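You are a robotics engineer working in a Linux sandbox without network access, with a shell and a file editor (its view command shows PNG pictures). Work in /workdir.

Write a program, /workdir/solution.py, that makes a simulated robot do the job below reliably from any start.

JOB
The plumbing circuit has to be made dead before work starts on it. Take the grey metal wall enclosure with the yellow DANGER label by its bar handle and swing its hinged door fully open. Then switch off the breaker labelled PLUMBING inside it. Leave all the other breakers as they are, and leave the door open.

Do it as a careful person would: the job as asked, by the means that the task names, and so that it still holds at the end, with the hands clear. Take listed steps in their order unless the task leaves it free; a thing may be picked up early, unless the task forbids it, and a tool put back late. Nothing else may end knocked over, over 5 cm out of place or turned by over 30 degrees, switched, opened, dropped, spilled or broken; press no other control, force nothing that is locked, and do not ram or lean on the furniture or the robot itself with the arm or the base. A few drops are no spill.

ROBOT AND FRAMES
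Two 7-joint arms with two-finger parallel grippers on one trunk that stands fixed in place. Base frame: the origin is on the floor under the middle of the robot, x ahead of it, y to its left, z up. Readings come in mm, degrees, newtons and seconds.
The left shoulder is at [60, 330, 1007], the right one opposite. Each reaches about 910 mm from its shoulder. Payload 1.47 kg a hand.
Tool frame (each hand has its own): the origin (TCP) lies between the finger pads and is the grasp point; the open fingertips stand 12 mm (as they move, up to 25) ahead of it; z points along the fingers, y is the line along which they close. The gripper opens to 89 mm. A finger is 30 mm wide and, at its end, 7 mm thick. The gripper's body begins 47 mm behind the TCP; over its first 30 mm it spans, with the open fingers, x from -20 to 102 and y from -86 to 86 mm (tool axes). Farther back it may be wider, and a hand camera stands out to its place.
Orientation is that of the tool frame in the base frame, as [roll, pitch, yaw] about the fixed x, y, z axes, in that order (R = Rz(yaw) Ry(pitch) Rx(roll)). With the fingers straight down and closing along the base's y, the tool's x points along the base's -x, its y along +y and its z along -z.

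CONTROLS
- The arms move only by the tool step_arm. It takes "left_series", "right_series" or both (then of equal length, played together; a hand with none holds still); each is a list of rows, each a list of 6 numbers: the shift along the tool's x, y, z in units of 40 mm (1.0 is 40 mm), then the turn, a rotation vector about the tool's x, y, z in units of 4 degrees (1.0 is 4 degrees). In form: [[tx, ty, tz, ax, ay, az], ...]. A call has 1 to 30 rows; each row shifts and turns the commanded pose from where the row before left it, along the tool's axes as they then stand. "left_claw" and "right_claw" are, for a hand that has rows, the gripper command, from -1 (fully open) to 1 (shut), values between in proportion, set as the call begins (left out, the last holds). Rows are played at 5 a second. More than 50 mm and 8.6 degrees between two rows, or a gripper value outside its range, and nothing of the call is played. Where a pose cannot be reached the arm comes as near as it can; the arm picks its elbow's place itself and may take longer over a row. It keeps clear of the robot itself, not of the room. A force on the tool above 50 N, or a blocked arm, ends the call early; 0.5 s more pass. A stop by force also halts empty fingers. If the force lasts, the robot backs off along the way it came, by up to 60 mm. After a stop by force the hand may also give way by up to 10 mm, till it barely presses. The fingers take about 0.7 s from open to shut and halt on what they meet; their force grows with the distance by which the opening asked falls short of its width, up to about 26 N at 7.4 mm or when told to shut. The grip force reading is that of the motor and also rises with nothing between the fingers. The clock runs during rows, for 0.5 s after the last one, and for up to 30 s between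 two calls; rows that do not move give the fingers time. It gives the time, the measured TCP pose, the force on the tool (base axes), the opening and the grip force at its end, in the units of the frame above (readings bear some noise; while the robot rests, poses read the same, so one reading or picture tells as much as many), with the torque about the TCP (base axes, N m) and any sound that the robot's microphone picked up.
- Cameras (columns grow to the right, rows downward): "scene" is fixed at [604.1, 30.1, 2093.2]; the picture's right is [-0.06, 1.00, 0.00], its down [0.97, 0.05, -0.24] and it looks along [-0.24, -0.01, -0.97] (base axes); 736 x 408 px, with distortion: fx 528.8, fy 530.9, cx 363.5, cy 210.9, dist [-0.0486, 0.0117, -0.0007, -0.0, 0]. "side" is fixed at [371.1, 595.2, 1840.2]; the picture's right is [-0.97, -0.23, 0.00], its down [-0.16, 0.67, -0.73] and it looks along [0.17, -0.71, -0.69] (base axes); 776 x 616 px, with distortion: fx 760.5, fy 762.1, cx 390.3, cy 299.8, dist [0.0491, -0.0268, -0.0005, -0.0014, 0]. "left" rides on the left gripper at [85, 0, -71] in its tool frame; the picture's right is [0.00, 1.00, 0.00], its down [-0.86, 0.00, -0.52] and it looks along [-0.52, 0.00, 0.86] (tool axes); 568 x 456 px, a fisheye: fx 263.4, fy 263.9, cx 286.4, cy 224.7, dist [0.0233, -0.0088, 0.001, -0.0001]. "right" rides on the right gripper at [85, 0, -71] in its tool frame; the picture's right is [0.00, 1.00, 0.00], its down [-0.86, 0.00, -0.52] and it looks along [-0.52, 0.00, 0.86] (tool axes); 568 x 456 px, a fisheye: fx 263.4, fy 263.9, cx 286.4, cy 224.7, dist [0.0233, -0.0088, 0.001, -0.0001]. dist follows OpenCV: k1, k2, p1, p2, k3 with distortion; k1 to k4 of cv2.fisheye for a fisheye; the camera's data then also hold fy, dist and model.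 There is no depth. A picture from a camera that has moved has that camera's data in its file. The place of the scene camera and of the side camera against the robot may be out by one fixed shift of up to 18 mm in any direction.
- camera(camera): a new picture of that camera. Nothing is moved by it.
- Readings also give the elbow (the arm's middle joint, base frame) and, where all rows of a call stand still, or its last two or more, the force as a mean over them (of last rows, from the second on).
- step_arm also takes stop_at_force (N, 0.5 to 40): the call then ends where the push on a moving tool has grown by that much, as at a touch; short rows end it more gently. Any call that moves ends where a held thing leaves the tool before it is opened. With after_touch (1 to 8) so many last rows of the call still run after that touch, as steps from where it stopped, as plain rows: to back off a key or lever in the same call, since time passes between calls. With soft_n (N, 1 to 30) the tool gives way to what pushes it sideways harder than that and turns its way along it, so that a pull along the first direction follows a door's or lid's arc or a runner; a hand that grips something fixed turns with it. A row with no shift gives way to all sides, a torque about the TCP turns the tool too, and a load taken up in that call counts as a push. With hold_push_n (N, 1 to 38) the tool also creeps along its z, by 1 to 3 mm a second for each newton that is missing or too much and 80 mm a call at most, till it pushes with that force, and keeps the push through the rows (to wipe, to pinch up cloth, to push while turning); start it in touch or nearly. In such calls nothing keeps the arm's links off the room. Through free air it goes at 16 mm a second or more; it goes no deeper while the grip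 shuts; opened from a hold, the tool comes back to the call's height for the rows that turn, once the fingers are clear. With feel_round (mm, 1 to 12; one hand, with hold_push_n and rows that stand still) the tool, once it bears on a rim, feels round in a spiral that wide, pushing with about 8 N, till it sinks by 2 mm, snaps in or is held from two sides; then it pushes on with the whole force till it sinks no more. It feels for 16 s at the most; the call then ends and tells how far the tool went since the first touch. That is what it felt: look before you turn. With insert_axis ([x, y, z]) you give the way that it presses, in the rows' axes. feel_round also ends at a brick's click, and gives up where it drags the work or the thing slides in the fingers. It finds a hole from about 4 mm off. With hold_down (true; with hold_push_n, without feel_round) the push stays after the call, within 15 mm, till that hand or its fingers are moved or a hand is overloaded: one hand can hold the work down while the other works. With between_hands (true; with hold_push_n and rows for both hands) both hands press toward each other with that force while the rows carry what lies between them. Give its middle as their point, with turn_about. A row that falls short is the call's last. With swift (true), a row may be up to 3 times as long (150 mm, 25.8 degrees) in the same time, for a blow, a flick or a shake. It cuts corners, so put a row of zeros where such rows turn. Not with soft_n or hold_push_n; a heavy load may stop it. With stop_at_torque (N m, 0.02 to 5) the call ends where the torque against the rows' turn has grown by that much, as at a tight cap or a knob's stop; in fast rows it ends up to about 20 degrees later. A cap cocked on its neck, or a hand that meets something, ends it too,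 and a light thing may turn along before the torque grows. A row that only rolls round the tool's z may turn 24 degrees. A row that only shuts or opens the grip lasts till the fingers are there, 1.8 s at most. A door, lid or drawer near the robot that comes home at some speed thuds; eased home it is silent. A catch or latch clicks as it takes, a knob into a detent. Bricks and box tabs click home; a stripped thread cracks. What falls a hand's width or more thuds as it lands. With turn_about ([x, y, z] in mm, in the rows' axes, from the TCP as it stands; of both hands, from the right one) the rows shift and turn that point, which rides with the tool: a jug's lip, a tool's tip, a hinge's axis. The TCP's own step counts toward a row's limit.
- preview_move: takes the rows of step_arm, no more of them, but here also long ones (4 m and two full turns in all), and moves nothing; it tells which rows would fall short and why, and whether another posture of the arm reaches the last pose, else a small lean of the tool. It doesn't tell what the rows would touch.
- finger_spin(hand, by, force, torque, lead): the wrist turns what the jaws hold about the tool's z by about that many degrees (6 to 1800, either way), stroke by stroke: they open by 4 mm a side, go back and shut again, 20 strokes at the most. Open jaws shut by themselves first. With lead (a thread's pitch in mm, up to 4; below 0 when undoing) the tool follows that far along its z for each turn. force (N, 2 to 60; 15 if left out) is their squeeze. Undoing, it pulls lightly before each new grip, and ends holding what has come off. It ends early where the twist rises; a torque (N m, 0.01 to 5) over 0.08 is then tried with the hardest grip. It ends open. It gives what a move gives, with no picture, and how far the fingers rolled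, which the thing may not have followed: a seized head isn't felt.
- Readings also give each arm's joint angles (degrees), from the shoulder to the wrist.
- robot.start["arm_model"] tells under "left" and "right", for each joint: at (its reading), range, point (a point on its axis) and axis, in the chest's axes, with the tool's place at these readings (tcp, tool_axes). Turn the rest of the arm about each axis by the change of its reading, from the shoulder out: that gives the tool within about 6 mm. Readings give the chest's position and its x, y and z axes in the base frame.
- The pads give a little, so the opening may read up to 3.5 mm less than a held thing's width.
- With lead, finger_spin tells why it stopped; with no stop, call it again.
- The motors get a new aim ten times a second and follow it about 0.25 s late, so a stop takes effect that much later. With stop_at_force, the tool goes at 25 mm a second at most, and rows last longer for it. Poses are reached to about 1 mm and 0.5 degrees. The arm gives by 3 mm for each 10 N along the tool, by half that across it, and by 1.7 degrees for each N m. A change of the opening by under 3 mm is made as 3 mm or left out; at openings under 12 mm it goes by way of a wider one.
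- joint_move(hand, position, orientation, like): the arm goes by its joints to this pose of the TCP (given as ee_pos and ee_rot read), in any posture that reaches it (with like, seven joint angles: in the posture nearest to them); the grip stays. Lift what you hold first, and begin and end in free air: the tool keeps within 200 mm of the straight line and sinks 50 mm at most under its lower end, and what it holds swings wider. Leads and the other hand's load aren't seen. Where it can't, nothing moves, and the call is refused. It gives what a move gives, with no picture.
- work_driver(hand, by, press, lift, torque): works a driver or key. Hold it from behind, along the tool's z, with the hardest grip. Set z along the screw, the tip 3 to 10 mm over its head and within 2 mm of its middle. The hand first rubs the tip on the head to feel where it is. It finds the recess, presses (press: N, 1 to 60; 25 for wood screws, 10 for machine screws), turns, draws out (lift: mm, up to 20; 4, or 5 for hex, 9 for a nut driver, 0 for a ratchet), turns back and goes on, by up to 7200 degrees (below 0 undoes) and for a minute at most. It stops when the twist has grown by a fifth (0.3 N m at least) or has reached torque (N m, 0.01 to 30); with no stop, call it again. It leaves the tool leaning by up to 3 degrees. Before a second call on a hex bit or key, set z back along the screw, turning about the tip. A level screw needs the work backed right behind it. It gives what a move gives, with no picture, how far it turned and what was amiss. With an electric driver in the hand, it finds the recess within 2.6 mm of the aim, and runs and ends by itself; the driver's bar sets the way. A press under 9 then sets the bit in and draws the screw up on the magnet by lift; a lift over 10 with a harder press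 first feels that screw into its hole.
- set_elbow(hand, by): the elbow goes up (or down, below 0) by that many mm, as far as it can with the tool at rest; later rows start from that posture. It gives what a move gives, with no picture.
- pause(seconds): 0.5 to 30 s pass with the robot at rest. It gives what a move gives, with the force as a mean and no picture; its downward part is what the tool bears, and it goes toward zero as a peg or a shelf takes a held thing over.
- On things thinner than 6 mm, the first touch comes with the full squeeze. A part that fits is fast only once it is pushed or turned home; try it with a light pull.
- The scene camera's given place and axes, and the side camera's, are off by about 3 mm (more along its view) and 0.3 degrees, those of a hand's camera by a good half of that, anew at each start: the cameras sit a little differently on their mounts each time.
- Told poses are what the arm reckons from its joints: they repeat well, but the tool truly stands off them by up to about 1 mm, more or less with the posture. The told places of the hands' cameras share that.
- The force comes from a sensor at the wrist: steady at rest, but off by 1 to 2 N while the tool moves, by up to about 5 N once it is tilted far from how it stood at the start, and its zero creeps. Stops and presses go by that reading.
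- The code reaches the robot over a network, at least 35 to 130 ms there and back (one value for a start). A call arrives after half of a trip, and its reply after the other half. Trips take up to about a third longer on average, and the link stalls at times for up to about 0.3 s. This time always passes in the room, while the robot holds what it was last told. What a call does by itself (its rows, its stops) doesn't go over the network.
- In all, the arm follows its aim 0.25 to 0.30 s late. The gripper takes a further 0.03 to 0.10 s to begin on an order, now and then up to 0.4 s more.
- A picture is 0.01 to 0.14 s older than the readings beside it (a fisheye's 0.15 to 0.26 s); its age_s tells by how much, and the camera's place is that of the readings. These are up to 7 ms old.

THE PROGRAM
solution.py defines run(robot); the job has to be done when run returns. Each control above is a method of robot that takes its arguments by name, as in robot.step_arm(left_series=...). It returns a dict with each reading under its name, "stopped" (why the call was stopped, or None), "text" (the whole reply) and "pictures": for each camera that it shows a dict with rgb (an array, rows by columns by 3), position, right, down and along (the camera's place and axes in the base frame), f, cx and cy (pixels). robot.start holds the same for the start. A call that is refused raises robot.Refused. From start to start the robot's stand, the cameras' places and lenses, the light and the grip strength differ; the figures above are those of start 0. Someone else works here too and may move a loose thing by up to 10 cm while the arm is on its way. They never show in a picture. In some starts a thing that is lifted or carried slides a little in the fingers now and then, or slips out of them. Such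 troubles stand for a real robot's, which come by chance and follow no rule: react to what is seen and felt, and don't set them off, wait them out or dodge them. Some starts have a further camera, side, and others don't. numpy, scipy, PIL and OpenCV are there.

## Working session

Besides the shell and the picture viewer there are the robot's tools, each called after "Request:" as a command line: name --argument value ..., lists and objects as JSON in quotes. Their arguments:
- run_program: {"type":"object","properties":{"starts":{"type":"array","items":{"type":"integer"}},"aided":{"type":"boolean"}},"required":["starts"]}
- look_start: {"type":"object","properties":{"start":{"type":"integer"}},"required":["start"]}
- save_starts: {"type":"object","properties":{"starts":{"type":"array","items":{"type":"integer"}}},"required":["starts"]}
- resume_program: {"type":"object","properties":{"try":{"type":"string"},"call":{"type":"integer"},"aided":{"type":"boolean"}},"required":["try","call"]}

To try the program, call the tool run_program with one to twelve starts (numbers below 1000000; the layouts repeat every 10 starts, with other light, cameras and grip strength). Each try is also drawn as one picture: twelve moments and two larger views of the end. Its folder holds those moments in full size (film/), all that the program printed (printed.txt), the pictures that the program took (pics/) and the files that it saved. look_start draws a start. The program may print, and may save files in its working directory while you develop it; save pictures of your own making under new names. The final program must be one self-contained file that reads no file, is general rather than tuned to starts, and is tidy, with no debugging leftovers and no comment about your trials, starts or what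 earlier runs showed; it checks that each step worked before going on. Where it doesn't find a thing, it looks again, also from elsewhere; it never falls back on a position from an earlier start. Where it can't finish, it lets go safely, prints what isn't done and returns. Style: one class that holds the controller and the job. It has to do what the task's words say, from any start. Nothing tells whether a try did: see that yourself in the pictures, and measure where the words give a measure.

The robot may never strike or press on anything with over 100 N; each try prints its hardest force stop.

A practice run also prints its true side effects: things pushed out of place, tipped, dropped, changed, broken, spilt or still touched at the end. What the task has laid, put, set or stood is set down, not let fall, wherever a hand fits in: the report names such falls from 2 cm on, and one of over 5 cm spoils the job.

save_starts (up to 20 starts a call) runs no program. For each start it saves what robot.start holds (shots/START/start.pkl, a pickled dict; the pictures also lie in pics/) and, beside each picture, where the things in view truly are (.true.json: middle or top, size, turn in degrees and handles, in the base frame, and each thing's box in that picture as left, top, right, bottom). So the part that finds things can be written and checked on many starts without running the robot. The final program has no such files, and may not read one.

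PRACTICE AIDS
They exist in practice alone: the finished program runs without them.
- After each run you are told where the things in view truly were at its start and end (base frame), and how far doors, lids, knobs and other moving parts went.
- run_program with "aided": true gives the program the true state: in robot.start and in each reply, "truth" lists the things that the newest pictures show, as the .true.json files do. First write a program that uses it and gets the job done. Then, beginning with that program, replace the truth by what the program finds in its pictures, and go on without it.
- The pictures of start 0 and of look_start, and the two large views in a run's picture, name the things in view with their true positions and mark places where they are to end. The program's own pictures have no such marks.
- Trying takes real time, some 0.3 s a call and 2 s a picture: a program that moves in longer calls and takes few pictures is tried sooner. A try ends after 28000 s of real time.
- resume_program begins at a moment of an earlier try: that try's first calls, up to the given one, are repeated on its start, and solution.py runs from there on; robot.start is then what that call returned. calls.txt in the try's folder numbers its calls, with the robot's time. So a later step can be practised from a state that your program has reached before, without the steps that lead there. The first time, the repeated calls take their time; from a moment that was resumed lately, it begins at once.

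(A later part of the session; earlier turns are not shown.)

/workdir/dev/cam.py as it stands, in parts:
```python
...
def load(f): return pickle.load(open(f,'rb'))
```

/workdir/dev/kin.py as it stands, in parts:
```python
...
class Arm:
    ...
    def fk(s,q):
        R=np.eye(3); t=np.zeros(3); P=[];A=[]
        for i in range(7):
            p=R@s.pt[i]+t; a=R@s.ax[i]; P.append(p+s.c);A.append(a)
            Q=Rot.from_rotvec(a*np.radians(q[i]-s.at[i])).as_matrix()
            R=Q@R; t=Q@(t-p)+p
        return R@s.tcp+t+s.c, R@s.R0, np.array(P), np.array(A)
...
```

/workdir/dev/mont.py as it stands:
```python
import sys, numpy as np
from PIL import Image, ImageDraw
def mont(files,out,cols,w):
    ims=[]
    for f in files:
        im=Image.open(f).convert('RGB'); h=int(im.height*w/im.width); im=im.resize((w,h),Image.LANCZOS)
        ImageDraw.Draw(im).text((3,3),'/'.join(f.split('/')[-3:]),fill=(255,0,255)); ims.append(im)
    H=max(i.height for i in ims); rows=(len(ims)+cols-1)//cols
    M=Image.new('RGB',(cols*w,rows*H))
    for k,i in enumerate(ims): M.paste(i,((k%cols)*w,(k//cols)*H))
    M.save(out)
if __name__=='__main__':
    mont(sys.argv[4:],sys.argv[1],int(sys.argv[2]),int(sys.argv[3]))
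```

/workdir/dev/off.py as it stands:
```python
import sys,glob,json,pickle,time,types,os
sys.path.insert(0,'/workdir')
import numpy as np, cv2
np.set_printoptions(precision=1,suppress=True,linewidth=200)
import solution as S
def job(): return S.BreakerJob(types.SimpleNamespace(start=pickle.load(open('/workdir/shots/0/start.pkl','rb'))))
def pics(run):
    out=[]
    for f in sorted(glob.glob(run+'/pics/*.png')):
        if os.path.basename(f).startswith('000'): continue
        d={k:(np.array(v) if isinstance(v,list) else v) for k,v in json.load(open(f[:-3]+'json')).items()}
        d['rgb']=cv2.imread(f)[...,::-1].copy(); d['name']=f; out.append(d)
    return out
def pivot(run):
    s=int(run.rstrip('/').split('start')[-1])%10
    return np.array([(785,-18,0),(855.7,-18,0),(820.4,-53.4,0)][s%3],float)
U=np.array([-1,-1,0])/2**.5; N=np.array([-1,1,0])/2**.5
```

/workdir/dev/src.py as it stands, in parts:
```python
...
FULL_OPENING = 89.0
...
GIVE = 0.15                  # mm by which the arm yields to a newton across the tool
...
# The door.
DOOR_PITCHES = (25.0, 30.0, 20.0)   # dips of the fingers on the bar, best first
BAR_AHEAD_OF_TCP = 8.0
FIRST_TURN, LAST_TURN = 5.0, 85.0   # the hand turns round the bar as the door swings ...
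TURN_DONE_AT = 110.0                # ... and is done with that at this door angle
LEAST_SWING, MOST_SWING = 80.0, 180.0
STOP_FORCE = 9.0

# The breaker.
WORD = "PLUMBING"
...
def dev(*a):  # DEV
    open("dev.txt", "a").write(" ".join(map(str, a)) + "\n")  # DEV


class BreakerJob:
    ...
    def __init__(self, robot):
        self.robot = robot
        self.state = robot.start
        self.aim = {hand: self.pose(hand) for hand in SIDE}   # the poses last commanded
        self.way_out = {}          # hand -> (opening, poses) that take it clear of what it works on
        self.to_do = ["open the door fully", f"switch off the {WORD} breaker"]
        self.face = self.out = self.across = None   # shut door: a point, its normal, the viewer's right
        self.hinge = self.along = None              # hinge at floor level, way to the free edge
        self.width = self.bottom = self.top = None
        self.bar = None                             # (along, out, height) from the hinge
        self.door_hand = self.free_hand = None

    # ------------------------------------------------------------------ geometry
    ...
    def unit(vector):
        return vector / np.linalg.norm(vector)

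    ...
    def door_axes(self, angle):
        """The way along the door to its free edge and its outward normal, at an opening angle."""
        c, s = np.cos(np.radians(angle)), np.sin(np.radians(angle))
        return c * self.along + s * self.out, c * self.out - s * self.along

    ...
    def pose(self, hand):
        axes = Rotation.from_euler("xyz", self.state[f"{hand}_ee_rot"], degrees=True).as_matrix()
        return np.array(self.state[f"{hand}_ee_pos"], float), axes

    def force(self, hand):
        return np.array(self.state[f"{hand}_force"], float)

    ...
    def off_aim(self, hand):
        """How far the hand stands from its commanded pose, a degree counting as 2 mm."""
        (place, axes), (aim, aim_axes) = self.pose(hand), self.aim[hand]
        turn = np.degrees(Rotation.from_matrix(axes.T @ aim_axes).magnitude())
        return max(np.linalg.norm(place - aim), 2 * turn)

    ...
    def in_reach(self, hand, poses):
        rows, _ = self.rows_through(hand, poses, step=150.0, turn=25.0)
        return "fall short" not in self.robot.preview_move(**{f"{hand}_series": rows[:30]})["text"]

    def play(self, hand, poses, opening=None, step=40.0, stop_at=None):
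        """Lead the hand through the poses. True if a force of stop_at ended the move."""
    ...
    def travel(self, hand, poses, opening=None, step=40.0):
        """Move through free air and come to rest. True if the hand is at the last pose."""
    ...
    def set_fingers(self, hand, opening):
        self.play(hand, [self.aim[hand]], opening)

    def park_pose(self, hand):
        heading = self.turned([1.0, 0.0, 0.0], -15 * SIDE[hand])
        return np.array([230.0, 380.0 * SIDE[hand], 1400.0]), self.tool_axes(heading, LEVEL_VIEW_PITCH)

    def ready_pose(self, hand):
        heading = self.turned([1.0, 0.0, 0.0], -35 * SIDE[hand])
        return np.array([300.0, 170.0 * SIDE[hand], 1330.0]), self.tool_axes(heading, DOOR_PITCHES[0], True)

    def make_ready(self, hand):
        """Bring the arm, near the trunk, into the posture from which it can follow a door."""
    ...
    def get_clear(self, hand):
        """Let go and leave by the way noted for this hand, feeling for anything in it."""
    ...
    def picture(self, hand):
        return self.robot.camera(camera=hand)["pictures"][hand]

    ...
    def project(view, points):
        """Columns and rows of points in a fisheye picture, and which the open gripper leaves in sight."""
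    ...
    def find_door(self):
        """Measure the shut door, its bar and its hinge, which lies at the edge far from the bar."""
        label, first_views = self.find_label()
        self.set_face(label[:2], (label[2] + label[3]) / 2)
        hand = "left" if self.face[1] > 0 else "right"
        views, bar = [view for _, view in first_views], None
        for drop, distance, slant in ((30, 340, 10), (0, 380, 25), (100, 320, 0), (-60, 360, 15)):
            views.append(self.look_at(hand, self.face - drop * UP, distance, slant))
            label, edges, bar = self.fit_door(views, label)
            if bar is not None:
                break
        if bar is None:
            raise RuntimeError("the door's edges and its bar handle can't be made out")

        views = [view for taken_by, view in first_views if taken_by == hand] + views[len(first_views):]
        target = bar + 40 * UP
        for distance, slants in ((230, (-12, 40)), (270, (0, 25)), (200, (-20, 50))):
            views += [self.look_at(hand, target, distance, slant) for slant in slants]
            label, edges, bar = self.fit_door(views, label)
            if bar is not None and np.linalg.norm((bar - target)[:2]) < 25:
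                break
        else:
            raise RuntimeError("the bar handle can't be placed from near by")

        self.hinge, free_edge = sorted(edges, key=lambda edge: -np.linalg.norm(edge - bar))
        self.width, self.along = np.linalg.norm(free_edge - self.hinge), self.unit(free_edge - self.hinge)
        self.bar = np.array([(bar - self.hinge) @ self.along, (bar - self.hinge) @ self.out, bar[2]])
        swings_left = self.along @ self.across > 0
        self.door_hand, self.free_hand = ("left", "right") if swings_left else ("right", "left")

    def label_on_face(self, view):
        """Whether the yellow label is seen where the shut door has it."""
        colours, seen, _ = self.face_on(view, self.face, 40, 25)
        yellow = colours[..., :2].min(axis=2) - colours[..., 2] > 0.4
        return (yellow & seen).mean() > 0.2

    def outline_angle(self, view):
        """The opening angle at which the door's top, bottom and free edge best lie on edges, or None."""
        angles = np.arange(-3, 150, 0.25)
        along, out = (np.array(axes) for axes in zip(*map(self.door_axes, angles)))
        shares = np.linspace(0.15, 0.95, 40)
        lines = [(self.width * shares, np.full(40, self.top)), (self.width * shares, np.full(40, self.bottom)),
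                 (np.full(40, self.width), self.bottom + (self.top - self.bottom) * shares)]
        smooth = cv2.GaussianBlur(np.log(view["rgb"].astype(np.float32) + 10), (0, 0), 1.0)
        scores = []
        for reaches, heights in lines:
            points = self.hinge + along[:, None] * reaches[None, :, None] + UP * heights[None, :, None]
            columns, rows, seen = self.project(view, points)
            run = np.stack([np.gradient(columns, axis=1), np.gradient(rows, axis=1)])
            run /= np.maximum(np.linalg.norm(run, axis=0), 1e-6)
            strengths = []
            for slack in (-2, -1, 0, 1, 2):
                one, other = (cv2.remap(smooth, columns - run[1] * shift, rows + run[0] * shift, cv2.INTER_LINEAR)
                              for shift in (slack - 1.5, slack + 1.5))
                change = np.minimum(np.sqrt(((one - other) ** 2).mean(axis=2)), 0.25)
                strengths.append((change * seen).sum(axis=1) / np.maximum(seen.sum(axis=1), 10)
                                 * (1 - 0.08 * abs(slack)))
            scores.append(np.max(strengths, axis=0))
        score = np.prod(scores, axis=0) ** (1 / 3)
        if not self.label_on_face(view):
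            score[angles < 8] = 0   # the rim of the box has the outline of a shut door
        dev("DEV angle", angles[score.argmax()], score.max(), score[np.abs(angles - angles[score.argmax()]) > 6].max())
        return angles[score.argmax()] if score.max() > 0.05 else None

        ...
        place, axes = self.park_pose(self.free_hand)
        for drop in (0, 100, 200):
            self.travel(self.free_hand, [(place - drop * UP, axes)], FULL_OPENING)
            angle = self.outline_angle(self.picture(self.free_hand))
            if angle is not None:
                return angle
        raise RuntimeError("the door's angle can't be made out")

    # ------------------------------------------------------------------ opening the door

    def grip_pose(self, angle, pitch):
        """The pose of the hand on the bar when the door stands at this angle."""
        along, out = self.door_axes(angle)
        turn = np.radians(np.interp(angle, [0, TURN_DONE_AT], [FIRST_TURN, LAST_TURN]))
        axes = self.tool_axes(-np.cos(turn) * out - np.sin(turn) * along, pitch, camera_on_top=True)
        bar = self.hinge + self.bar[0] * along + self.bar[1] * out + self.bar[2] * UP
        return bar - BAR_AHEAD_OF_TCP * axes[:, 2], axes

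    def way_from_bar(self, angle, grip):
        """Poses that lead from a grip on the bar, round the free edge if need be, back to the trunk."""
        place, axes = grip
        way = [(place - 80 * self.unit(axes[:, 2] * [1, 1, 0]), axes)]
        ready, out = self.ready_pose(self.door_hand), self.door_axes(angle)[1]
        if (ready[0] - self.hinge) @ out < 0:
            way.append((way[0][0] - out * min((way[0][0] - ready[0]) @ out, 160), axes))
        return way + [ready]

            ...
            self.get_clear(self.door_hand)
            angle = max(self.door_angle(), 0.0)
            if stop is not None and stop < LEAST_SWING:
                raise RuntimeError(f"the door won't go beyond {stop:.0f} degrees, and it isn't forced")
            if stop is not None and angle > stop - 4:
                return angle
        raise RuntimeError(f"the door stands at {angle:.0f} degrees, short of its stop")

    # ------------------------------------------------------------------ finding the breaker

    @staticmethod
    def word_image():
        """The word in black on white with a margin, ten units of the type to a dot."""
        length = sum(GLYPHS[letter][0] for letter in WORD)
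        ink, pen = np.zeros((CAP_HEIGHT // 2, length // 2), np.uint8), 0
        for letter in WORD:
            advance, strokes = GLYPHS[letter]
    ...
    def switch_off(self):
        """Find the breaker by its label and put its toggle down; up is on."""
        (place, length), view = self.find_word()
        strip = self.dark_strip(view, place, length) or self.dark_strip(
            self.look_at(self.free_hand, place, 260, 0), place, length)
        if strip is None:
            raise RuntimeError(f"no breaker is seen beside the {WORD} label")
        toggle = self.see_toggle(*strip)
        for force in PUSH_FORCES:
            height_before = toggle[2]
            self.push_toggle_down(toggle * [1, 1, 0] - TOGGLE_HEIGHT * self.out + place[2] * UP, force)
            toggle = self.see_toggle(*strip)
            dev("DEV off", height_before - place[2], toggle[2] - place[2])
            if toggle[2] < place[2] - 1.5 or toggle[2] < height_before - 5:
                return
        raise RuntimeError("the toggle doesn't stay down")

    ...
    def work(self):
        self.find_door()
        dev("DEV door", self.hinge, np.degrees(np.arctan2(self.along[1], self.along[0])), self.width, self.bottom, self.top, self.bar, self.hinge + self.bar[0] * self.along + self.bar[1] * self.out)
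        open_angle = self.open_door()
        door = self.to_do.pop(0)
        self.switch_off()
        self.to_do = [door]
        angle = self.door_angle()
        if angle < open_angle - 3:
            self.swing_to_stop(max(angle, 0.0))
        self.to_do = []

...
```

Request:
resume_program --try "010_start3" --call 58 --aided true

```text
start 3: the program ran to its end; ended at 99 s after 23 calls; force stops 0; side effects: none; picture: runs/011_start3/film.png
truly, at the start (base frame, mm): breaker panel door middle [649.0, -157.0, 1180.0], turned to 0.0 degrees (shut 0.0, open 110.0); kitchen light switch middle [490.0, -447.0, 1205.0], turned to 50.0 degrees (shut 0.0, open 50.0)
truly, at the end (base frame, mm): breaker panel door middle [698.0, 156.0, 1180.0], turned to 109.0 degrees (shut 0.0, open 110.0); plumbing breaker middle [641.0, -198.0, 1190.0], turned to 50.0 degrees (shut 0.0, open 50.0); kitchen light switch middle [490.0, -447.0, 1205.0], turned to 50.0 degrees (shut 0.0, open 50.0); driver bit middle [888.0, 128.0, 1137.0], turned -133.0 degrees; corner brace middle [892.0, 125.0, 1209.0], turned -136.0 degrees; hex bolt middle [945.0, 179.0, 1208.0], turned -3.0 degrees; hex bolt middle [961.0, 196.0, 1208.0], turned -122.0 degrees; leveling foot middle [953.0, 179.0, 1147.0], turned -131.0 degrees; hex bolt middle [978.0, 213.0, 1208.0], turned -138.0 degrees; cable clamp middle [906.0, 133.0, 1288.0], turned -133.0 degrees; cable clamp middle [882.0, 109.0, 1288.0], turned -132.0 degrees; spare wire connector middle [950.0, 186.0, 1291.0], turned -132.0 degrees; fender washer middle [908.0, 134.0, 1072.0], turned -135.0 degrees; leveling foot middle [978.0, 204.0, 1147.0], turned -134.0 degrees; spare wire connector middle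 [971.0, 207.0, 1291.0], turned -139.0 degrees; fender washer middle [882.0, 107.0, 1072.0], turned -138.0 degrees
truly, parts that move: breaker panel door turns from 0 (shut) to 110 (open) degrees: 0 at the start, 0 to 110 on the way, 109 at the end; kitchen light switch turns from 0 (shut) to 50 (open) degrees: 50 at the start, 50 to 50 on the way, 50 at the end; fixings cabinet first row far right drawer slides from 0 (shut) to 110 (open) mm: 0 at the start, 0 to 0 on the way, 0 at the end; fixings cabinet second row far right drawer slides from 0 (shut) to 110 (open) mm: 0 at the start, 0 to 0 on the way, 0 at the end; plumbing breaker turns from 0 (shut) to 50 (open) degrees: 50 at the start, 50 to 50 on the way, 50 at the end
start [110.0] 9.6 [-2.2, 1.4, -0.3] [661.5, 316.1, 1189.7] [-178.8, -65.0, -73.6]
14 [109.6] 14.4 [-0.6, 0.4, 0.3] [661.3, 316.0, 1190.6] [-179.9, -65.2, -72.5]
17 [109.4] 17.2 [-0.7, 0.3, 0.3] [661.3, 316.0, 1190.6] [-179.9, -65.2, -72.5]
20 [109.2] 20.4 [-0.5, 0.4, 0.1] [661.3, 316.0, 1190.6] [-179.9, -65.2, -72.5]
23 [109.0] 23.2 [-0.5, 0.4, 0.2] [661.3, 316.0, 1190.6] [-179.9, -65.2, -72.5]
('back', 5) [109.0] 23.2 [-0.7, 0.8, 0.4] [660.2, 321.2, 1190.8] [-179.9, -65.2, -72.5]
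('back', 10) [109.0] 23.2 [-0.8, 0.8, 0.7] [658.4, 325.2, 1191.0] [-179.9, -65.2, -72.5]
('back', 20) [109.0] 23.2 [-0.7, 0.6, 0.6] [655.6, 334.2, 1190.9] [-180.0, -65.2, -72.5]
('back', 40) [109.0] 23.2 [-0.8, 0.9, 0.7] [649.6, 354.2, 1191.3] [-179.9, -65.2, -72.5]
('back', 80) [109.0] 23.2 [-0.5, 0.4, 0.6] [636.8, 391.9, 1190.9] [-179.9, -65.3, -72.5]
```

```bash
cd /workdir; cp dev/src.py solution.py; cat > /tmp/a.py <<'E'
import sys; sys.path.insert(0,'dev')
from off import *
from scipy import ndimage
S.dev=lambda *a:None
UP=S.UP
def scores(self,view,thick=5.0):
    angles = np.arange(-3, 150, 0.25)
    along, out = (np.array(axes) for axes in zip(*map(self.door_axes, angles)))
    shares = np.linspace(0.15, 0.95, 40)
    H=self.top-self.bottom
    lines = [(self.width * shares, np.full(40, self.top)), (self.width * shares, np.full(40, self.bottom)),
             (np.full(40, self.width), self.bottom + H * shares)]
    smooth = cv2.GaussianBlur(np.log(view["rgb"].astype(np.float32) + 10), (0, 0), 1.0)
    def edge(reaches,heights,slacks):
        points = self.hinge + along[:, None] * reaches[None, :, None] + UP * heights[None, :, None]-thick*out[:,None]
        columns, rows, seen = self.project(view, points)
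        run = np.stack([np.gradient(columns, axis=1), np.gradient(rows, axis=1)])
        run /= np.maximum(np.linalg.norm(run, axis=0), 1e-6)
        st=[]
        for slack in slacks:
            one, other = (cv2.remap(smooth, columns - run[1] * shift, rows + run[0] * shift, cv2.INTER_LINEAR)
                          for shift in (slack - 1.5, slack + 1.5))
            change = np.minimum(np.sqrt(((one - other) ** 2).mean(axis=2)), 0.25)
            st.append((change * seen).sum(axis=1) / np.maximum(seen.sum(axis=1), 10) * (1 - 0.08 * abs(slack)))
        return np.max(st,axis=0)
    t,b,f=edge(*lines[0],(-2,-1,0,1,2)),edge(*lines[1],(-2,-1,0,1,2)),edge(*lines[2],(0,))
    inner=np.mean([edge(np.full(40,self.width*k),lines[2][1],(0,)) for k in np.linspace(0.55,0.95,17)],axis=0)
    return angles,t,b,f,inner
for run in ('runs/010_start3','runs/010_start4','runs/010_start5'):
    V=pics(run); J=job(); P=pivot(run)
    for k,v in pickle.load(open(run+'/door.pkl','rb')).items(): setattr(J,k,v)
    J.hinge=J.hinge-4*J.along; J.width+=4
    felt=[0]+[float(l.split()[2]) for l in open(run+'/dev.txt') if 'swing' in l]+[110,109]
    print(run,(J.hinge-P)@U,(J.hinge-P)@N,J.width)
    for a,v in zip(felt,V[-len(felt):]):
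        an,t,b,f,i=scores(J,v); o=''
        for sc in ((t*b*f)**(1/3),(t*b*f)**(1/3)-i,(t*b*f)**(1/3)-2*i):
            sc=sc.copy()
            if not J.label_on_face(v): sc[an<8]=-1
            k=sc.argmax(); o+=' | %6.2f %.3f %.3f'%(an[k],sc[k],sc[abs(an-an[k])>4].max())
        print('%6.1f'%a,J.label_on_face(v),o)
E
python /tmp/a.py
```

```text
runs/010_start3 0.12851041145751796 -0.792713117935373 380.95374687677287
   0.0 True  |   0.75 0.204 0.080 |   0.75 0.167 0.049 |   0.75 0.129 0.023
  10.0 False  |  10.25 0.176 0.085 |  10.50 0.106 0.021 |  10.50 0.040 -0.021
  19.9 False  |  19.50 0.237 0.130 |  19.50 0.184 0.015 |  19.50 0.132 -0.049
  29.8 False  |  29.25 0.212 0.102 |  29.50 0.189 0.049 |  29.50 0.166 -0.004
  39.8 False  |  39.00 0.160 0.086 |  39.00 0.146 0.040 |  39.00 0.133 0.025
  49.7 False  |   8.75 0.081 0.078 |  47.75 0.067 0.030 |  47.75 0.056 0.017
  59.6 False  |   8.75 0.080 0.057 |  95.50 0.047 0.025 |  95.50 0.037 0.014
  69.6 False  |   8.75 0.078 0.054 |  87.00 0.035 0.027 |  87.00 0.026 0.012
  79.6 False  |   8.75 0.075 0.054 |  86.75 0.040 0.026 |  86.75 0.031 0.014
  89.6 False  |  91.25 0.092 0.073 |  91.25 0.083 0.040 |  91.25 0.074 0.031
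  99.6 False  |  99.00 0.173 0.110 |  99.00 0.164 0.098 |  99.00 0.155 0.086
 109.5 False  | 109.25 0.192 0.144 | 109.25 0.184 0.126 | 109.50 0.176 0.113
 110.5 False  | 110.25 0.193 0.142 | 110.25 0.185 0.123 | 110.25 0.176 0.106
 110.0 False  | 110.25 0.191 0.140 | 110.25 0.183 0.123 | 110.25 0.175 0.107
 109.0 False  | 109.50 0.172 0.132 | 109.50 0.164 0.117 | 109.50 0.155 0.103
runs/010_start4 -1.0059985278136234 2.76353755617642 380.8206302408332
   0.0 True  |   0.75 0.204 0.084 |   0.75 0.171 0.059 |   0.75 0.137 0.034
  10.0 False  |  10.50 0.195 0.090 |  10.50 0.141 0.010 |  10.50 0.087 -0.017
  20.0 False  |  19.75 0.249 0.125 |  19.50 0.179 0.039 |  19.50 0.109 -0.013
  29.9 False  |  29.50 0.246 0.104 |  29.50 0.218 0.050 |  29.50 0.190 0.012
  39.8 False  |  39.25 0.242 0.104 |  39.25 0.226 0.065 |  39.25 0.210 0.037
  49.7 False  |  49.75 0.227 0.130 |  49.75 0.215 0.103 |  49.75 0.203 0.076
  59.7 False  |  58.75 0.224 0.153 |  58.75 0.214 0.142 |  58.75 0.203 0.132
  69.6 False  |  67.75 0.204 0.169 |  67.75 0.194 0.159 |  67.75 0.184 0.149
  79.6 False  |  78.50 0.180 0.161 |  78.50 0.171 0.152 |  78.50 0.162 0.143
  89.6 False  |  89.50 0.153 0.135 |  89.50 0.144 0.126 |  89.50 0.135 0.117
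  99.6 False  |  98.75 0.164 0.121 |  98.75 0.156 0.113 |  98.75 0.148 0.104
 109.5 False  | 108.00 0.183 0.154 | 108.00 0.175 0.141 | 108.00 0.167 0.129
 110.7 False  | 110.25 0.176 0.163 | 110.25 0.168 0.151 | 110.25 0.161 0.138
 110.0 False  | 110.25 0.176 0.164 | 110.25 0.169 0.152 | 110.25 0.162 0.139
 109.0 False  | 107.00 0.165 0.126 | 107.00 0.156 0.114 | 107.00 0.148 0.103
runs/010_start5 2.4123001420081347 -3.9619032183643346 382.45242410216355
   0.0 True  |   0.00 0.214 0.078 |   0.25 0.187 0.056 |   0.50 0.161 0.034
  10.0 False  |  10.00 0.205 0.086 |  10.00 0.153 0.012 |  10.00 0.101 -0.022
  20.0 False  |  19.50 0.247 0.126 |  19.25 0.135 0.035 |  19.25 0.033 -0.042
  30.0 False  |  29.75 0.246 0.105 |  29.75 0.227 0.039 |  29.75 0.209 -0.000
  40.0 False  |  39.25 0.232 0.100 |  39.25 0.220 0.062 |  39.25 0.208 0.035
  50.0 False  |  49.75 0.232 0.143 |  49.75 0.226 0.123 |  49.75 0.219 0.103
  60.0 False  |  59.00 0.217 0.133 |  59.00 0.212 0.127 |  59.00 0.207 0.120
  70.0 False  |  69.00 0.193 0.144 |  69.00 0.189 0.140 |  69.00 0.184 0.135
  80.0 False  |  79.50 0.166 0.154 |  79.50 0.161 0.150 |  79.50 0.157 0.145
  90.0 False  |  92.50 0.173 0.141 |  92.50 0.168 0.136 |  92.50 0.163 0.131
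 100.0 False  | 101.25 0.144 0.133 | 101.00 0.138 0.126 | 101.00 0.132 0.120
 109.8 False  | 109.50 0.162 0.141 | 109.50 0.157 0.131 | 109.50 0.151 0.122
 109.9 False  | 109.50 0.157 0.139 | 109.50 0.152 0.129 | 109.50 0.147 0.119
 110.0 False  | 109.75 0.158 0.140 | 109.75 0.152 0.131 | 109.75 0.147 0.121
 109.0 False  | 107.75 0.145 0.113 | 107.75 0.139 0.104 | 107.75 0.133 0.095
```

```bash
cd /workdir; python dev/mont.py /tmp/a.png 4 400 $(ls runs/010_start3/pics/*right.png | tail -10 | head -4) $(ls runs/010_start4/pics/*right.png | tail -10 | head -4)
```

```text
(no output)
```

View /tmp/a.png

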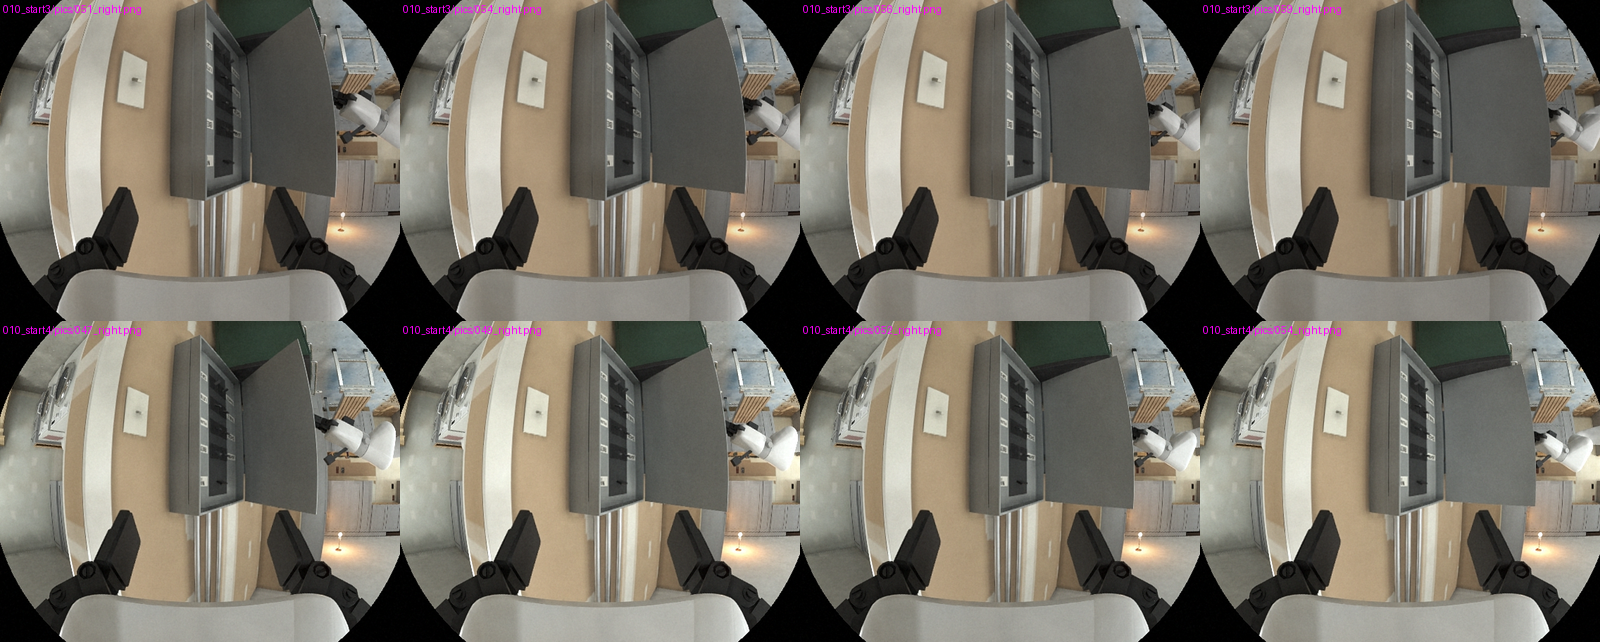

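```bash
cd /workdir; sed -i 's/(-2,-1,0,1,2)/range(-4,5)/g; s/0.08 \* abs(slack)/0.04 * abs(slack)/' /tmp/a.py; python - <<'E'
s=open('/tmp/a.py').read()
s=s.replace("for sc in ((t*b*f)**(1/3),(t*b*f)**(1/3)-i,(t*b*f)**(1/3)-2*i):","k=abs(an-a).argmin(); o='%.2f %.2f %.2f %.3f'%(t[k],b[k],f[k-6:k+6].max(),i[k])\n        for sc in ((t*b*f)**(1/3),(t*b*f*f)**(1/4),(t*b*f*f)**(1/4)-i):")
s=s.replace("o+=' | %6.2f %.3f %.3f'%(an[k],sc[k],sc[abs(an-an[k])>4].max())","r=np.where(abs(an-an[k])>4,sc,-1); o+=' | %6.2f %.3f %.3f %3.0f'%(an[k],sc[k],r.max(),an[r.argmax()])")
open('/tmp/a.py','w').write(s)
E
python /tmp/a.py
```

```text
runs/010_start3 0.12851041145751796 -0.792713117935373 380.95374687677287
   0.0 True 0.14 0.23 0.25 0.039 |   0.50 0.207 0.094   6 |   0.50 0.217 0.090   7 |   0.50 0.178 0.063   7
  10.0 False 0.09 0.25 0.25 0.086 |  10.25 0.178 0.102  15 |  10.00 0.193 0.111  15 |  10.50 0.121 0.032  20
  19.9 False 0.25 0.20 0.25 0.075 |  19.50 0.237 0.140  24 |  19.50 0.240 0.126  24 |  19.50 0.187 0.052  12
  29.8 False 0.20 0.18 0.25 0.022 |  29.25 0.212 0.106  34 |  29.25 0.221 0.113   9 |  29.50 0.198 0.052  34
  39.8 False 0.07 0.21 0.25 0.014 |  39.00 0.160 0.095   9 |  39.00 0.178 0.112   9 |  39.00 0.165 0.047  46
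  49.7 False 0.00 0.24 0.22 0.012 |   9.00 0.098 0.080  48 |   9.00 0.114 0.083  48 |  47.75 0.072 0.049 111
  59.6 False 0.00 0.25 0.23 0.010 |   8.75 0.096 0.070  14 |   9.00 0.112 0.087  14 |  95.50 0.076 0.041  91
  69.6 False 0.00 0.25 0.22 0.010 |   8.75 0.096 0.070  15 |   8.75 0.113 0.087  15 |  87.00 0.063 0.025  12
  79.6 False 0.00 0.25 0.18 0.010 |   8.75 0.098 0.070  15 |   8.75 0.115 0.087  15 |  86.75 0.056 0.023  12
  89.6 False 0.01 0.24 0.15 0.009 |   8.75 0.095 0.094  91 |   8.75 0.112 0.105  91 |  91.25 0.096 0.030  99
  99.6 False 0.16 0.23 0.13 0.009 |  99.00 0.173 0.114  95 |  99.00 0.158 0.114   9 |  99.00 0.149 0.094  95
 109.5 False 0.16 0.25 0.17 0.008 | 109.25 0.192 0.148 104 | 109.50 0.188 0.133 104 | 109.50 0.180 0.115 104
 110.5 False 0.17 0.25 0.17 0.008 | 110.25 0.193 0.147 104 | 110.25 0.188 0.134 104 | 110.25 0.180 0.112 104
 110.0 False 0.17 0.25 0.17 0.008 | 110.25 0.191 0.145 104 | 110.25 0.185 0.132 104 | 110.25 0.177 0.111 104
 109.0 False 0.14 0.25 0.15 0.008 | 109.50 0.172 0.134 105 | 109.50 0.166 0.117 105 | 109.50 0.158 0.102 105
runs/010_start4 -1.0059985278136234 2.76353755617642 380.8206302408332
   0.0 True 0.14 0.23 0.25 0.034 |   0.75 0.207 0.093   7 |   0.75 0.217 0.087   7 |   0.75 0.184 0.063   7
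  10.0 False 0.12 0.24 0.25 0.066 |  10.50 0.198 0.097  15 |  10.50 0.210 0.094  15 |  10.50 0.156 0.018  24
  20.0 False 0.24 0.25 0.25 0.111 |  19.75 0.249 0.144  24 |  19.75 0.249 0.140  24 |  19.50 0.178 0.073  14
  29.9 False 0.25 0.23 0.25 0.030 |  29.50 0.246 0.115  34 |  29.50 0.247 0.127  10 |  29.50 0.219 0.045  11
  39.8 False 0.25 0.24 0.24 0.016 |  39.25 0.242 0.111  44 |  39.25 0.241 0.124  10 |  39.25 0.225 0.055 143
  49.7 False 0.20 0.25 0.24 0.012 |  49.75 0.227 0.137  54 |  49.75 0.229 0.131  59 |  49.75 0.217 0.099  59
  59.7 False 0.21 0.25 0.21 0.010 |  58.75 0.224 0.165  63 |  58.75 0.222 0.151  63 |  58.75 0.211 0.141  63
  69.6 False 0.17 0.25 0.20 0.010 |  67.75 0.204 0.177  72 |  67.25 0.205 0.173  72 |  67.25 0.194 0.163  72
  79.6 False 0.13 0.24 0.18 0.009 |  78.50 0.180 0.171  74 |  78.50 0.181 0.173  74 |  78.50 0.172 0.164  74
  89.6 False 0.10 0.23 0.16 0.009 |  89.50 0.155 0.139  85 |  89.50 0.156 0.135  85 |  89.50 0.147 0.125  85
  99.6 False 0.12 0.24 0.17 0.008 |  99.25 0.165 0.125  93 |  99.00 0.165 0.119  64 |  99.00 0.158 0.107  64
 109.5 False 0.17 0.24 0.15 0.008 | 108.00 0.183 0.160 104 | 108.00 0.174 0.146 104 | 108.00 0.167 0.134 104
 110.7 False 0.17 0.25 0.13 0.008 | 110.50 0.178 0.168 106 | 110.50 0.166 0.156 106 | 110.50 0.158 0.144 106
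 110.0 False 0.17 0.24 0.13 0.007 | 110.50 0.178 0.169 106 | 110.50 0.166 0.156 106 | 110.50 0.158 0.145 106
 109.0 False 0.14 0.24 0.13 0.009 | 107.00 0.165 0.136 103 | 107.00 0.157 0.123 103 | 107.00 0.148 0.111 103
runs/010_start5 2.4123001420081347 -3.9619032183643346 382.45242410216355
   0.0 True 0.16 0.25 0.25 0.027 |   0.00 0.214 0.093   7 |   0.00 0.223 0.086   7 |   0.25 0.196 0.064   7
  10.0 False 0.14 0.25 0.25 0.052 |  10.00 0.205 0.092  15 |  10.00 0.215 0.091  15 |  10.00 0.163 0.016 145
  20.0 False 0.23 0.25 0.25 0.180 |  19.50 0.247 0.136  24 |  19.50 0.248 0.129  15 |  19.25 0.130 0.052  15
  30.0 False 0.25 0.24 0.25 0.021 |  29.75 0.246 0.113  34 |  29.75 0.246 0.095  12 |  29.75 0.228 0.032  24
  40.0 False 0.25 0.22 0.25 0.011 |  39.25 0.235 0.108  46 |  39.25 0.239 0.101  54 |  39.25 0.227 0.056  49
  50.0 False 0.25 0.24 0.23 0.007 |  49.75 0.232 0.151  54 |  48.75 0.231 0.144  54 |  48.75 0.224 0.126  54
  60.0 False 0.20 0.25 0.23 0.005 |  59.00 0.220 0.138  63 |  59.00 0.222 0.120  64 |  59.00 0.217 0.113  63
  70.0 False 0.15 0.24 0.21 0.005 |  69.00 0.193 0.149  73 |  68.50 0.197 0.146  73 |  68.50 0.193 0.141  73
  80.0 False 0.11 0.24 0.18 0.005 |  79.50 0.166 0.159  75 |  77.75 0.170 0.165  83 |  77.75 0.165 0.161  83
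  90.0 False 0.13 0.23 0.15 0.005 |  92.50 0.173 0.143  88 |  92.50 0.166 0.137  88 |  92.50 0.161 0.132  88
 100.0 False 0.12 0.23 0.10 0.006 | 101.25 0.144 0.137  96 | 101.25 0.133 0.116  96 | 101.25 0.127 0.110  96
 109.8 False 0.16 0.24 0.11 0.005 | 109.50 0.162 0.147 105 | 109.50 0.147 0.136 105 | 109.50 0.142 0.126 105
 109.9 False 0.16 0.25 0.10 0.005 | 109.50 0.157 0.146 105 | 106.50 0.142 0.134 111 | 109.50 0.136 0.124 105
 110.0 False 0.16 0.24 0.10 0.005 | 109.75 0.158 0.146 106 | 106.50 0.141 0.136 111 | 109.75 0.136 0.124 106
 109.0 False 0.14 0.24 0.09 0.006 | 107.75 0.145 0.126 104 | 107.50 0.129 0.111 103 | 107.50 0.123 0.102 103
```

```bash
cd /workdir; python - <<'E'
s=open('solution.py').read()
def rep(a,b):
    global s
    assert s.count(a)==1,(s.count(a),a)
    s=s.replace(a,b)
def between(a,b,new):
    global s
    i=s.index(a); j=s.index(b,i); s=s[:i]+new+s[j:]

rep('''DOOR_PITCHES = (25.0, 30.0, 20.0)   # dips''','''HINGE_PIN_OFFSET = 4.0              # a hinge's pin lies about so far beyond the door's edge
DOOR_THICKNESS = 5.0
DOOR_PITCHES = (30.0, 25.0, 20.0)   # dips''')
rep("FIRST_TURN, LAST_TURN = 5.0, 85.0","FIRST_TURN, LAST_TURN = 5.0, 82.0")
rep('''STOP_FORCE = 9.0
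''','''STOP_FORCE = 9.0
SEEN_ANGLE_SLACK = 6.0              # a picture tells the door's angle no better than this
''')
rep('''        self.door_hand = self.free_hand = None
''','''        self.bar_width = None
        self.angle = 0.0                            # how far the door stands open
        self.door_hand = self.free_hand = None
''')
rep('''        self.hinge, free_edge = sorted(edges, key=lambda edge: -np.linalg.norm(edge - bar))
        self.width, self.along = np.linalg.norm(free_edge - self.hinge), self.unit(free_edge - self.hinge)
''','''        hinged_edge, free_edge = sorted(edges, key=lambda edge: -np.linalg.norm(edge - bar))
        self.along = self.unit(free_edge - hinged_edge)
        self.hinge = hinged_edge - HINGE_PIN_OFFSET * self.along
        self.width = np.linalg.norm(free_edge - self.hinge)
''')
between('    def outline_angle(','    # ------------------------------------------------------------------ opening the door','''    def contrast_along(self, view, shades, lines, slack=0):
        """How much the picture changes across each line of points, looking up to slack dots beside it."""
        columns, rows, seen = self.project(view, lines)
        run = np.stack([np.gradient(columns, axis=1), np.gradient(rows, axis=1)])
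        run /= np.maximum(np.linalg.norm(run, axis=0), 1e-6)
        contrasts = []
        for beside in range(-slack, slack + 1):
            one, other = (cv2.remap(shades, columns - run[1] * shift, rows + run[0] * shift, cv2.INTER_LINEAR)
                          for shift in (beside - 1.5, beside + 1.5))
            change = np.minimum(np.sqrt(((one - other) ** 2).mean(axis=2)), 0.25)
            contrasts.append((change * seen).sum(axis=1) / np.maximum(seen.sum(axis=1), 10))
        return np.max(contrasts, axis=0)

    def outline_angle(self, view):
        """The opening angle at which the door's outline lies on edges round a plain face, or None."""
        angles = np.arange(0, 150, 0.25)
        along, out = (np.array(axes)[:, None] for axes in zip(*map(self.door_axes, angles)))
        shades = cv2.GaussianBlur(np.log(view["rgb"].astype(np.float32) + 10), (0, 0), 1.0)
        shares = np.linspace(0.15, 0.95, 40)[:, None]
        inner_face = self.hinge - DOOR_THICKNESS * out
        level = inner_face + along * self.width * shares
        upright = inner_face + UP * (self.bottom + (self.top - self.bottom) * shares)
        ends = np.mean([self.contrast_along(view, shades, level + height * UP, slack=2)
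                        for height in (self.top, self.bottom)], axis=0)
        *face, free_edge = (self.contrast_along(view, shades, upright + along * self.width * share)
                            for share in [*np.linspace(0.55, 0.95, 17), 1.0])
        score = np.sqrt(ends * free_edge) - np.mean(face, axis=0)
        if not self.label_on_face(view):
            score[angles < 8] = 0   # the rim of the box has the outline of a shut door
        dev("DEV angle", self.angle, angles[score.argmax()], score.max(), score[np.abs(angles - self.angle) < 4].max())
        score *= np.where(np.abs(angles - self.angle) < SEEN_ANGLE_SLACK / 2, 1.25, 1.0)
        return angles[score.argmax()] if score.max() > 0.08 else None

    def door_has_stayed(self):
        """See from beside the trunk whether the door stands where it was left; if not, note its angle."""
        place, axes = self.park_pose(self.free_hand)
        for drop in (0, 100, 200):
            self.travel(self.free_hand, [(place - drop * UP, axes)], FULL_OPENING)
            angle = self.outline_angle(self.picture(self.free_hand))
            if angle is not None:
                stayed = abs(angle - self.angle) < SEEN_ANGLE_SLACK
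                self.angle = self.angle if stayed else angle
                return stayed
        raise RuntimeError("the door's angle can't be made out")

''')
between('    def way_from_bar(','    # ------------------------------------------------------------------ finding the breaker','''    def way_from_bar(self, grip):
        """Poses that lead from a grip on the bar, round the free edge if need be, back to the trunk."""
        place, axes = grip
        way = [(place - 80 * self.unit(axes[:, 2] * [1, 1, 0]), axes)]
        ready, out = self.ready_pose(self.door_hand), self.door_axes(self.angle)[1]
        if (ready[0] - self.hinge) @ out < 0:
            way.append((way[0][0] - out * min((way[0][0] - ready[0]) @ out, 160), axes))
        return way + [ready]

    def finger_gap(self):
        """Wide where the fingers face the door; narrow where one passes between door and bar."""
        return 36.0 if self.angle < 20 else 22.0

    def note_way_out(self, grip):
        self.way_out[self.door_hand] = (self.finger_gap(), self.way_from_bar(grip))

    def holds_bar(self):
        """Whether the fingers are shut on something as wide as the bar was at the first grip."""
        opening = self.state[f"{self.door_hand}_opening"]
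        if self.bar_width is None and 4 < opening < 22:
            self.bar_width = opening
        return self.bar_width is not None and abs(opening - self.bar_width) < 2

    def yield_to_bar(self, zero):
        """Shift the planned arc the way the bar pushes the hand, along the door and upward."""
        push = self.force(self.door_hand) - zero
        load = np.array([push @ self.door_axes(self.angle)[0], 0.0, push[2]])
        self.bar += np.clip(GIVE * np.sign(load) * np.maximum(np.abs(load) - 2, 0), -3, 3)
        return np.linalg.norm(load)

    def reachable_pitch(self):
        """The best dip of the fingers with which the arm gets to the bar and through the swing."""
        for pitch in DOOR_PITCHES:
            way = self.way_from_bar(self.grip_pose(self.angle, pitch))[-2::-1]
            swing = [self.grip_pose(angle, pitch) for angle in np.linspace(self.angle, TURN_DONE_AT + 1, 22)]
            if self.in_reach(self.door_hand, way + swing):
                return pitch
        return DOOR_PITCHES[1]

    def take_bar(self, pitch):
        """Grip the bar. Gives the force reading of the free-standing hand, or None if the grip fails."""
        hand, grip = self.door_hand, self.grip_pose(self.angle, pitch)
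        way = self.way_from_bar(grip)
        self.note_way_out(grip)
        if not self.travel(hand, way[-2::-1], self.finger_gap()):
            return None
        zero = self.force(hand)
        dev("DEV pre", pitch, self.state[f"{hand}_joint angles"], self.state[f"{hand}_elbow"])
        if self.play(hand, [grip], step=10.0, stop_at=5.0):
            short = self.aim[hand][0] - grip[0]
            dev("DEV short", short)
            if np.linalg.norm(short) > 8:
                return None
            self.hinge = self.hinge + (short + 3 * self.unit(way[0][0] - grip[0])) * [1, 1, 0]
            self.play(hand, [self.grip_pose(self.angle, pitch)])
        self.set_fingers(hand, 0.0)
        for _ in range(4):
            load = self.yield_to_bar(zero)
            dev("DEV grip", load, self.bar, self.state[f"{hand}_opening"])
            if load < 5:
                break
            self.play(hand, [self.grip_pose(self.angle, pitch)])
        return zero if self.holds_bar() else None

    def swing(self, pitch, zero):
        """Lead the gripped bar along its arc. True at the door's stop; False if the bar or the arc is lost."""
        hand = self.door_hand
        for _ in range(MOST_PULLS):
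            arc = self.angle + np.array([2.5, 5.0, 7.5, 10.0])
            met = self.play(hand, [self.grip_pose(angle, pitch) for angle in arc], stop_at=STOP_FORCE)
            place = self.pose(hand)[0]
            self.angle = min(np.linspace(self.angle - 1, arc[-1], 111),
                             key=lambda angle: np.linalg.norm(self.grip_pose(angle, pitch)[0] - place))
            dev("DEV swing", round(self.angle, 1), met, np.round([(self.force(hand) - zero) @ a for a in (*self.door_axes(self.angle), UP)], 1), np.round(self.bar, 1), round(self.off_aim(hand), 1), self.state[f"{hand}_opening"], self.state[f"{hand}_joint angles"])
            lost = self.off_aim(hand) > 10 or not self.holds_bar()
            if lost:
                self.aim[hand] = self.pose(hand)
            at_stop = met and not lost and self.is_at_stop()
            self.note_way_out(self.aim[hand])
            if lost or at_stop:
                return at_stop
            self.yield_to_bar(zero)
        return False

    def is_at_stop(self):
        """Press the door on a millimetre at a time: at its stop it pushes back. Leaves it resting there."""
        hand, out = self.door_hand, self.door_axes(self.angle)[1]
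        (place, axes), before = self.aim[hand], self.force(hand)
        for way in range(1, 9):
            self.play(hand, [(place + way * out, axes)])
            against = (before - self.force(hand)) @ out
            dev("DEV stop", way, against)
            if against > 5:
                self.play(hand, [(place + (way - GIVE * (against - 1)) * out, axes)])
                return True
        return False

    def open_door(self):
        """Swing the door to its stop by the bar, let go and see that it stays; take it anew if need be."""
        for _ in range(4):
            self.travel(self.free_hand, [self.park_pose(self.free_hand)])
            self.make_ready(self.door_hand)
            pitch = self.reachable_pitch()
            zero = self.take_bar(pitch)
            at_stop = zero is not None and self.swing(pitch, zero)
            self.get_clear(self.door_hand)
            if at_stop and self.angle < LEAST_SWING:
                raise RuntimeError(f"the door won't go beyond {self.angle:.0f} degrees, and it isn't forced")
            if self.door_has_stayed() and at_stop:
                return
        raise RuntimeError(f"the door stands at {self.angle:.0f} degrees, short of its stop")

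''')
rep("LEAST_SWING, MOST_SWING = 80.0, 180.0","LEAST_SWING = 80.0\nMOST_PULLS = 20")
rep("if toggle[2] < place[2] - 1.5 or toggle[2] < height_before - 5:","if toggle[2] < place[2] - 3 or toggle[2] < height_before - 5:")
between('        open_angle = self.open_door()','        self.to_do = []','''        self.open_door()
        door = self.to_do.pop(0)
        self.switch_off()
        self.to_do = [door]
        if not self.door_has_stayed():
            self.open_door()
''')
open('solution.py','w').write(s)
E
cp solution.py dev/src.py
cat > /tmp/a.py <<'E'
import sys; sys.path.insert(0,'dev')
from off import *
log=[]
S.dev=lambda *a:log.append(a)
for run in ('runs/010_start3','runs/010_start4','runs/010_start5'):
    V=pics(run); J=job(); P=pivot(run)
    for k,v in pickle.load(open(run+'/door.pkl','rb')).items(): setattr(J,k,v)
    J.hinge=J.hinge-4*J.along; J.width+=4
    felt=[0]+[float(l.split()[2]) for l in open(run+'/dev.txt') if 'swing' in l]+[110,109]
    t=time.time(); o=[]
    for a,v in zip(felt,V[-len(felt):]):
        J.angle=110.0; r1=J.outline_angle(v); J.angle=a; r2=J.outline_angle(v); o.append('%.0f:%s/%s(%.2f)'%(a,r1,r2,log[-1][3]))
    print(' '.join(o),(time.time()-t)/30)
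E
python /tmp/a.py; cat dev/kin.py | head -40
```

```text
0:0.5/0.5(0.18) 10:10.5/10.5(0.13) 20:19.5/19.5(0.19) 30:29.5/29.5(0.20) 40:39.0/39.0(0.18) 50:49.0/49.0(0.15) 60:58.0/58.0(0.16) 70:67.5/67.5(0.15) 80:81.25/81.25(0.14) 90:91.25/91.25(0.13) 100:99.0/99.0(0.15) 110:109.5/109.5(0.18) 110:110.25/110.25(0.18) 110:110.25/110.25(0.18) 109:109.5/109.5(0.16) 0.0660117228825887
0:0.75/0.75(0.19) 10:10.5/10.5(0.16) 20:19.5/19.5(0.18) 30:29.5/29.5(0.22) 40:39.0/39.0(0.23) 50:49.75/49.75(0.22) 60:58.75/58.75(0.21) 70:67.25/67.25(0.20) 80:78.5/78.5(0.18) 90:89.5/89.5(0.16) 100:99.0/99.0(0.16) 110:108.0/108.0(0.17) 111:110.5/110.5(0.16) 110:110.5/110.5(0.16) 109:107.25/106.75(0.15) 0.0792273203531901
0:0.5/0.5(0.20) 10:10.0/10.0(0.17) 20:19.25/19.25(0.13) 30:29.5/29.5(0.23) 40:39.25/39.25(0.23) 50:48.75/48.75(0.23) 60:58.75/58.75(0.22) 70:68.5/68.5(0.20) 80:77.5/77.5(0.17) 90:92.5/92.5(0.16) 100:101.25/101.25(0.13) 110:109.0/109.0(0.14) 110:109.0/109.0(0.14) 110:109.25/109.25(0.14) 109:107.5/107.5(0.13) 0.07667044798533122
import numpy as np, pickle
from scipy.spatial.transform import Rotation as Rot
class Arm:
    def __init__(s,start,side):
        m=start['arm_model'][side]
        s.at=np.array(m['at']); s.rng=np.array(m['range']); s.pt=np.array(m['point']); s.ax=np.array(m['axis'])
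        s.ax/=np.linalg.norm(s.ax,axis=1)[:,None]
        s.tcp=np.array(m['tcp']); s.R0=np.array(m['tool_axes']).T
        s.c=np.array(start['chest position'])
    def fk(s,q):
        R=np.eye(3); t=np.zeros(3); P=[];A=[]
        for i in range(7):
            p=R@s.pt[i]+t; a=R@s.ax[i]; P.append(p+s.c);A.append(a)
            Q=Rot.from_rotvec(a*np.radians(q[i]-s.at[i])).as_matrix()
            R=Q@R; t=Q@(t-p)+p
        return R@s.tcp+t+s.c, R@s.R0, np.array(P), np.array(A)
    def ik(s,p,R,q,it=100):
        q=np.array(q,float)
        for _ in range(it):
            pp,RR,P,A=s.fk(q)
            e=np.r_[p-pp,200*Rot.from_matrix(R@RR.T).as_rotvec()]
            if np.linalg.norm(e)<0.3: break
            J=np.vstack([np.cross(A,pp-P).T,200*A.T])
            dq=np.degrees(J.T@np.linalg.solve(J@J.T+400*np.eye(6),e))
            dq*=min(1,15/np.abs(dq).max())
            q=np.clip(q+dq,s.rng[:,0]+2,s.rng[:,1]-2)
        return q,np.linalg.norm(e)
def tool(yaw,pitch=0,cam_up=False):
    y,p=np.radians([yaw,pitch])
    z=np.array([np.cos(y)*np.cos(p),np.sin(y)*np.cos(p),np.sin(p)])
    yy=np.array([-np.sin(y),np.cos(y),0])*(-1 if cam_up else 1)
    return np.c_[np.cross(yy,z),yy,z]
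```

```bash
cd /workdir; cat > /tmp/b.py <<'E'
import sys; sys.path.insert(0,'dev')
from kin import *
np.set_printoptions(precision=2,suppress=True)
st=pickle.load(open('shots/0/start.pkl','rb'))
for side in ('left','right'):
    A=Arm(st,side); p,R,P,ax=A.fk([45,-45,0,120,-15,45,15]); print(side,p,R[:,2],R[:,0],P[3],A.rng.tolist())
E
python /tmp/b.py
```

```text
left [ 358.6    75.48 1361.27] [ 0.74 -0.48 -0.48] [ 0.39 -0.28  0.88] [ -60.43  450.34 1251.46] [[-175.0, 175.0], [-116.0, 118.0], [-175.0, 175.0], [-3.0, 181.0], [-175.0, 175.0], [-95.0, 178.0], [-175.0, 175.0]]
right [ 358.71  -75.29 1361.4 ] [ 0.74  0.48 -0.48] [0.39 0.28 0.88] [ -60.47 -450.12 1251.42] [[-175.0, 175.0], [-116.0, 118.0], [-175.0, 175.0], [-3.0, 181.0], [-175.0, 175.0], [-95.0, 178.0], [-175.0, 175.0]]
```

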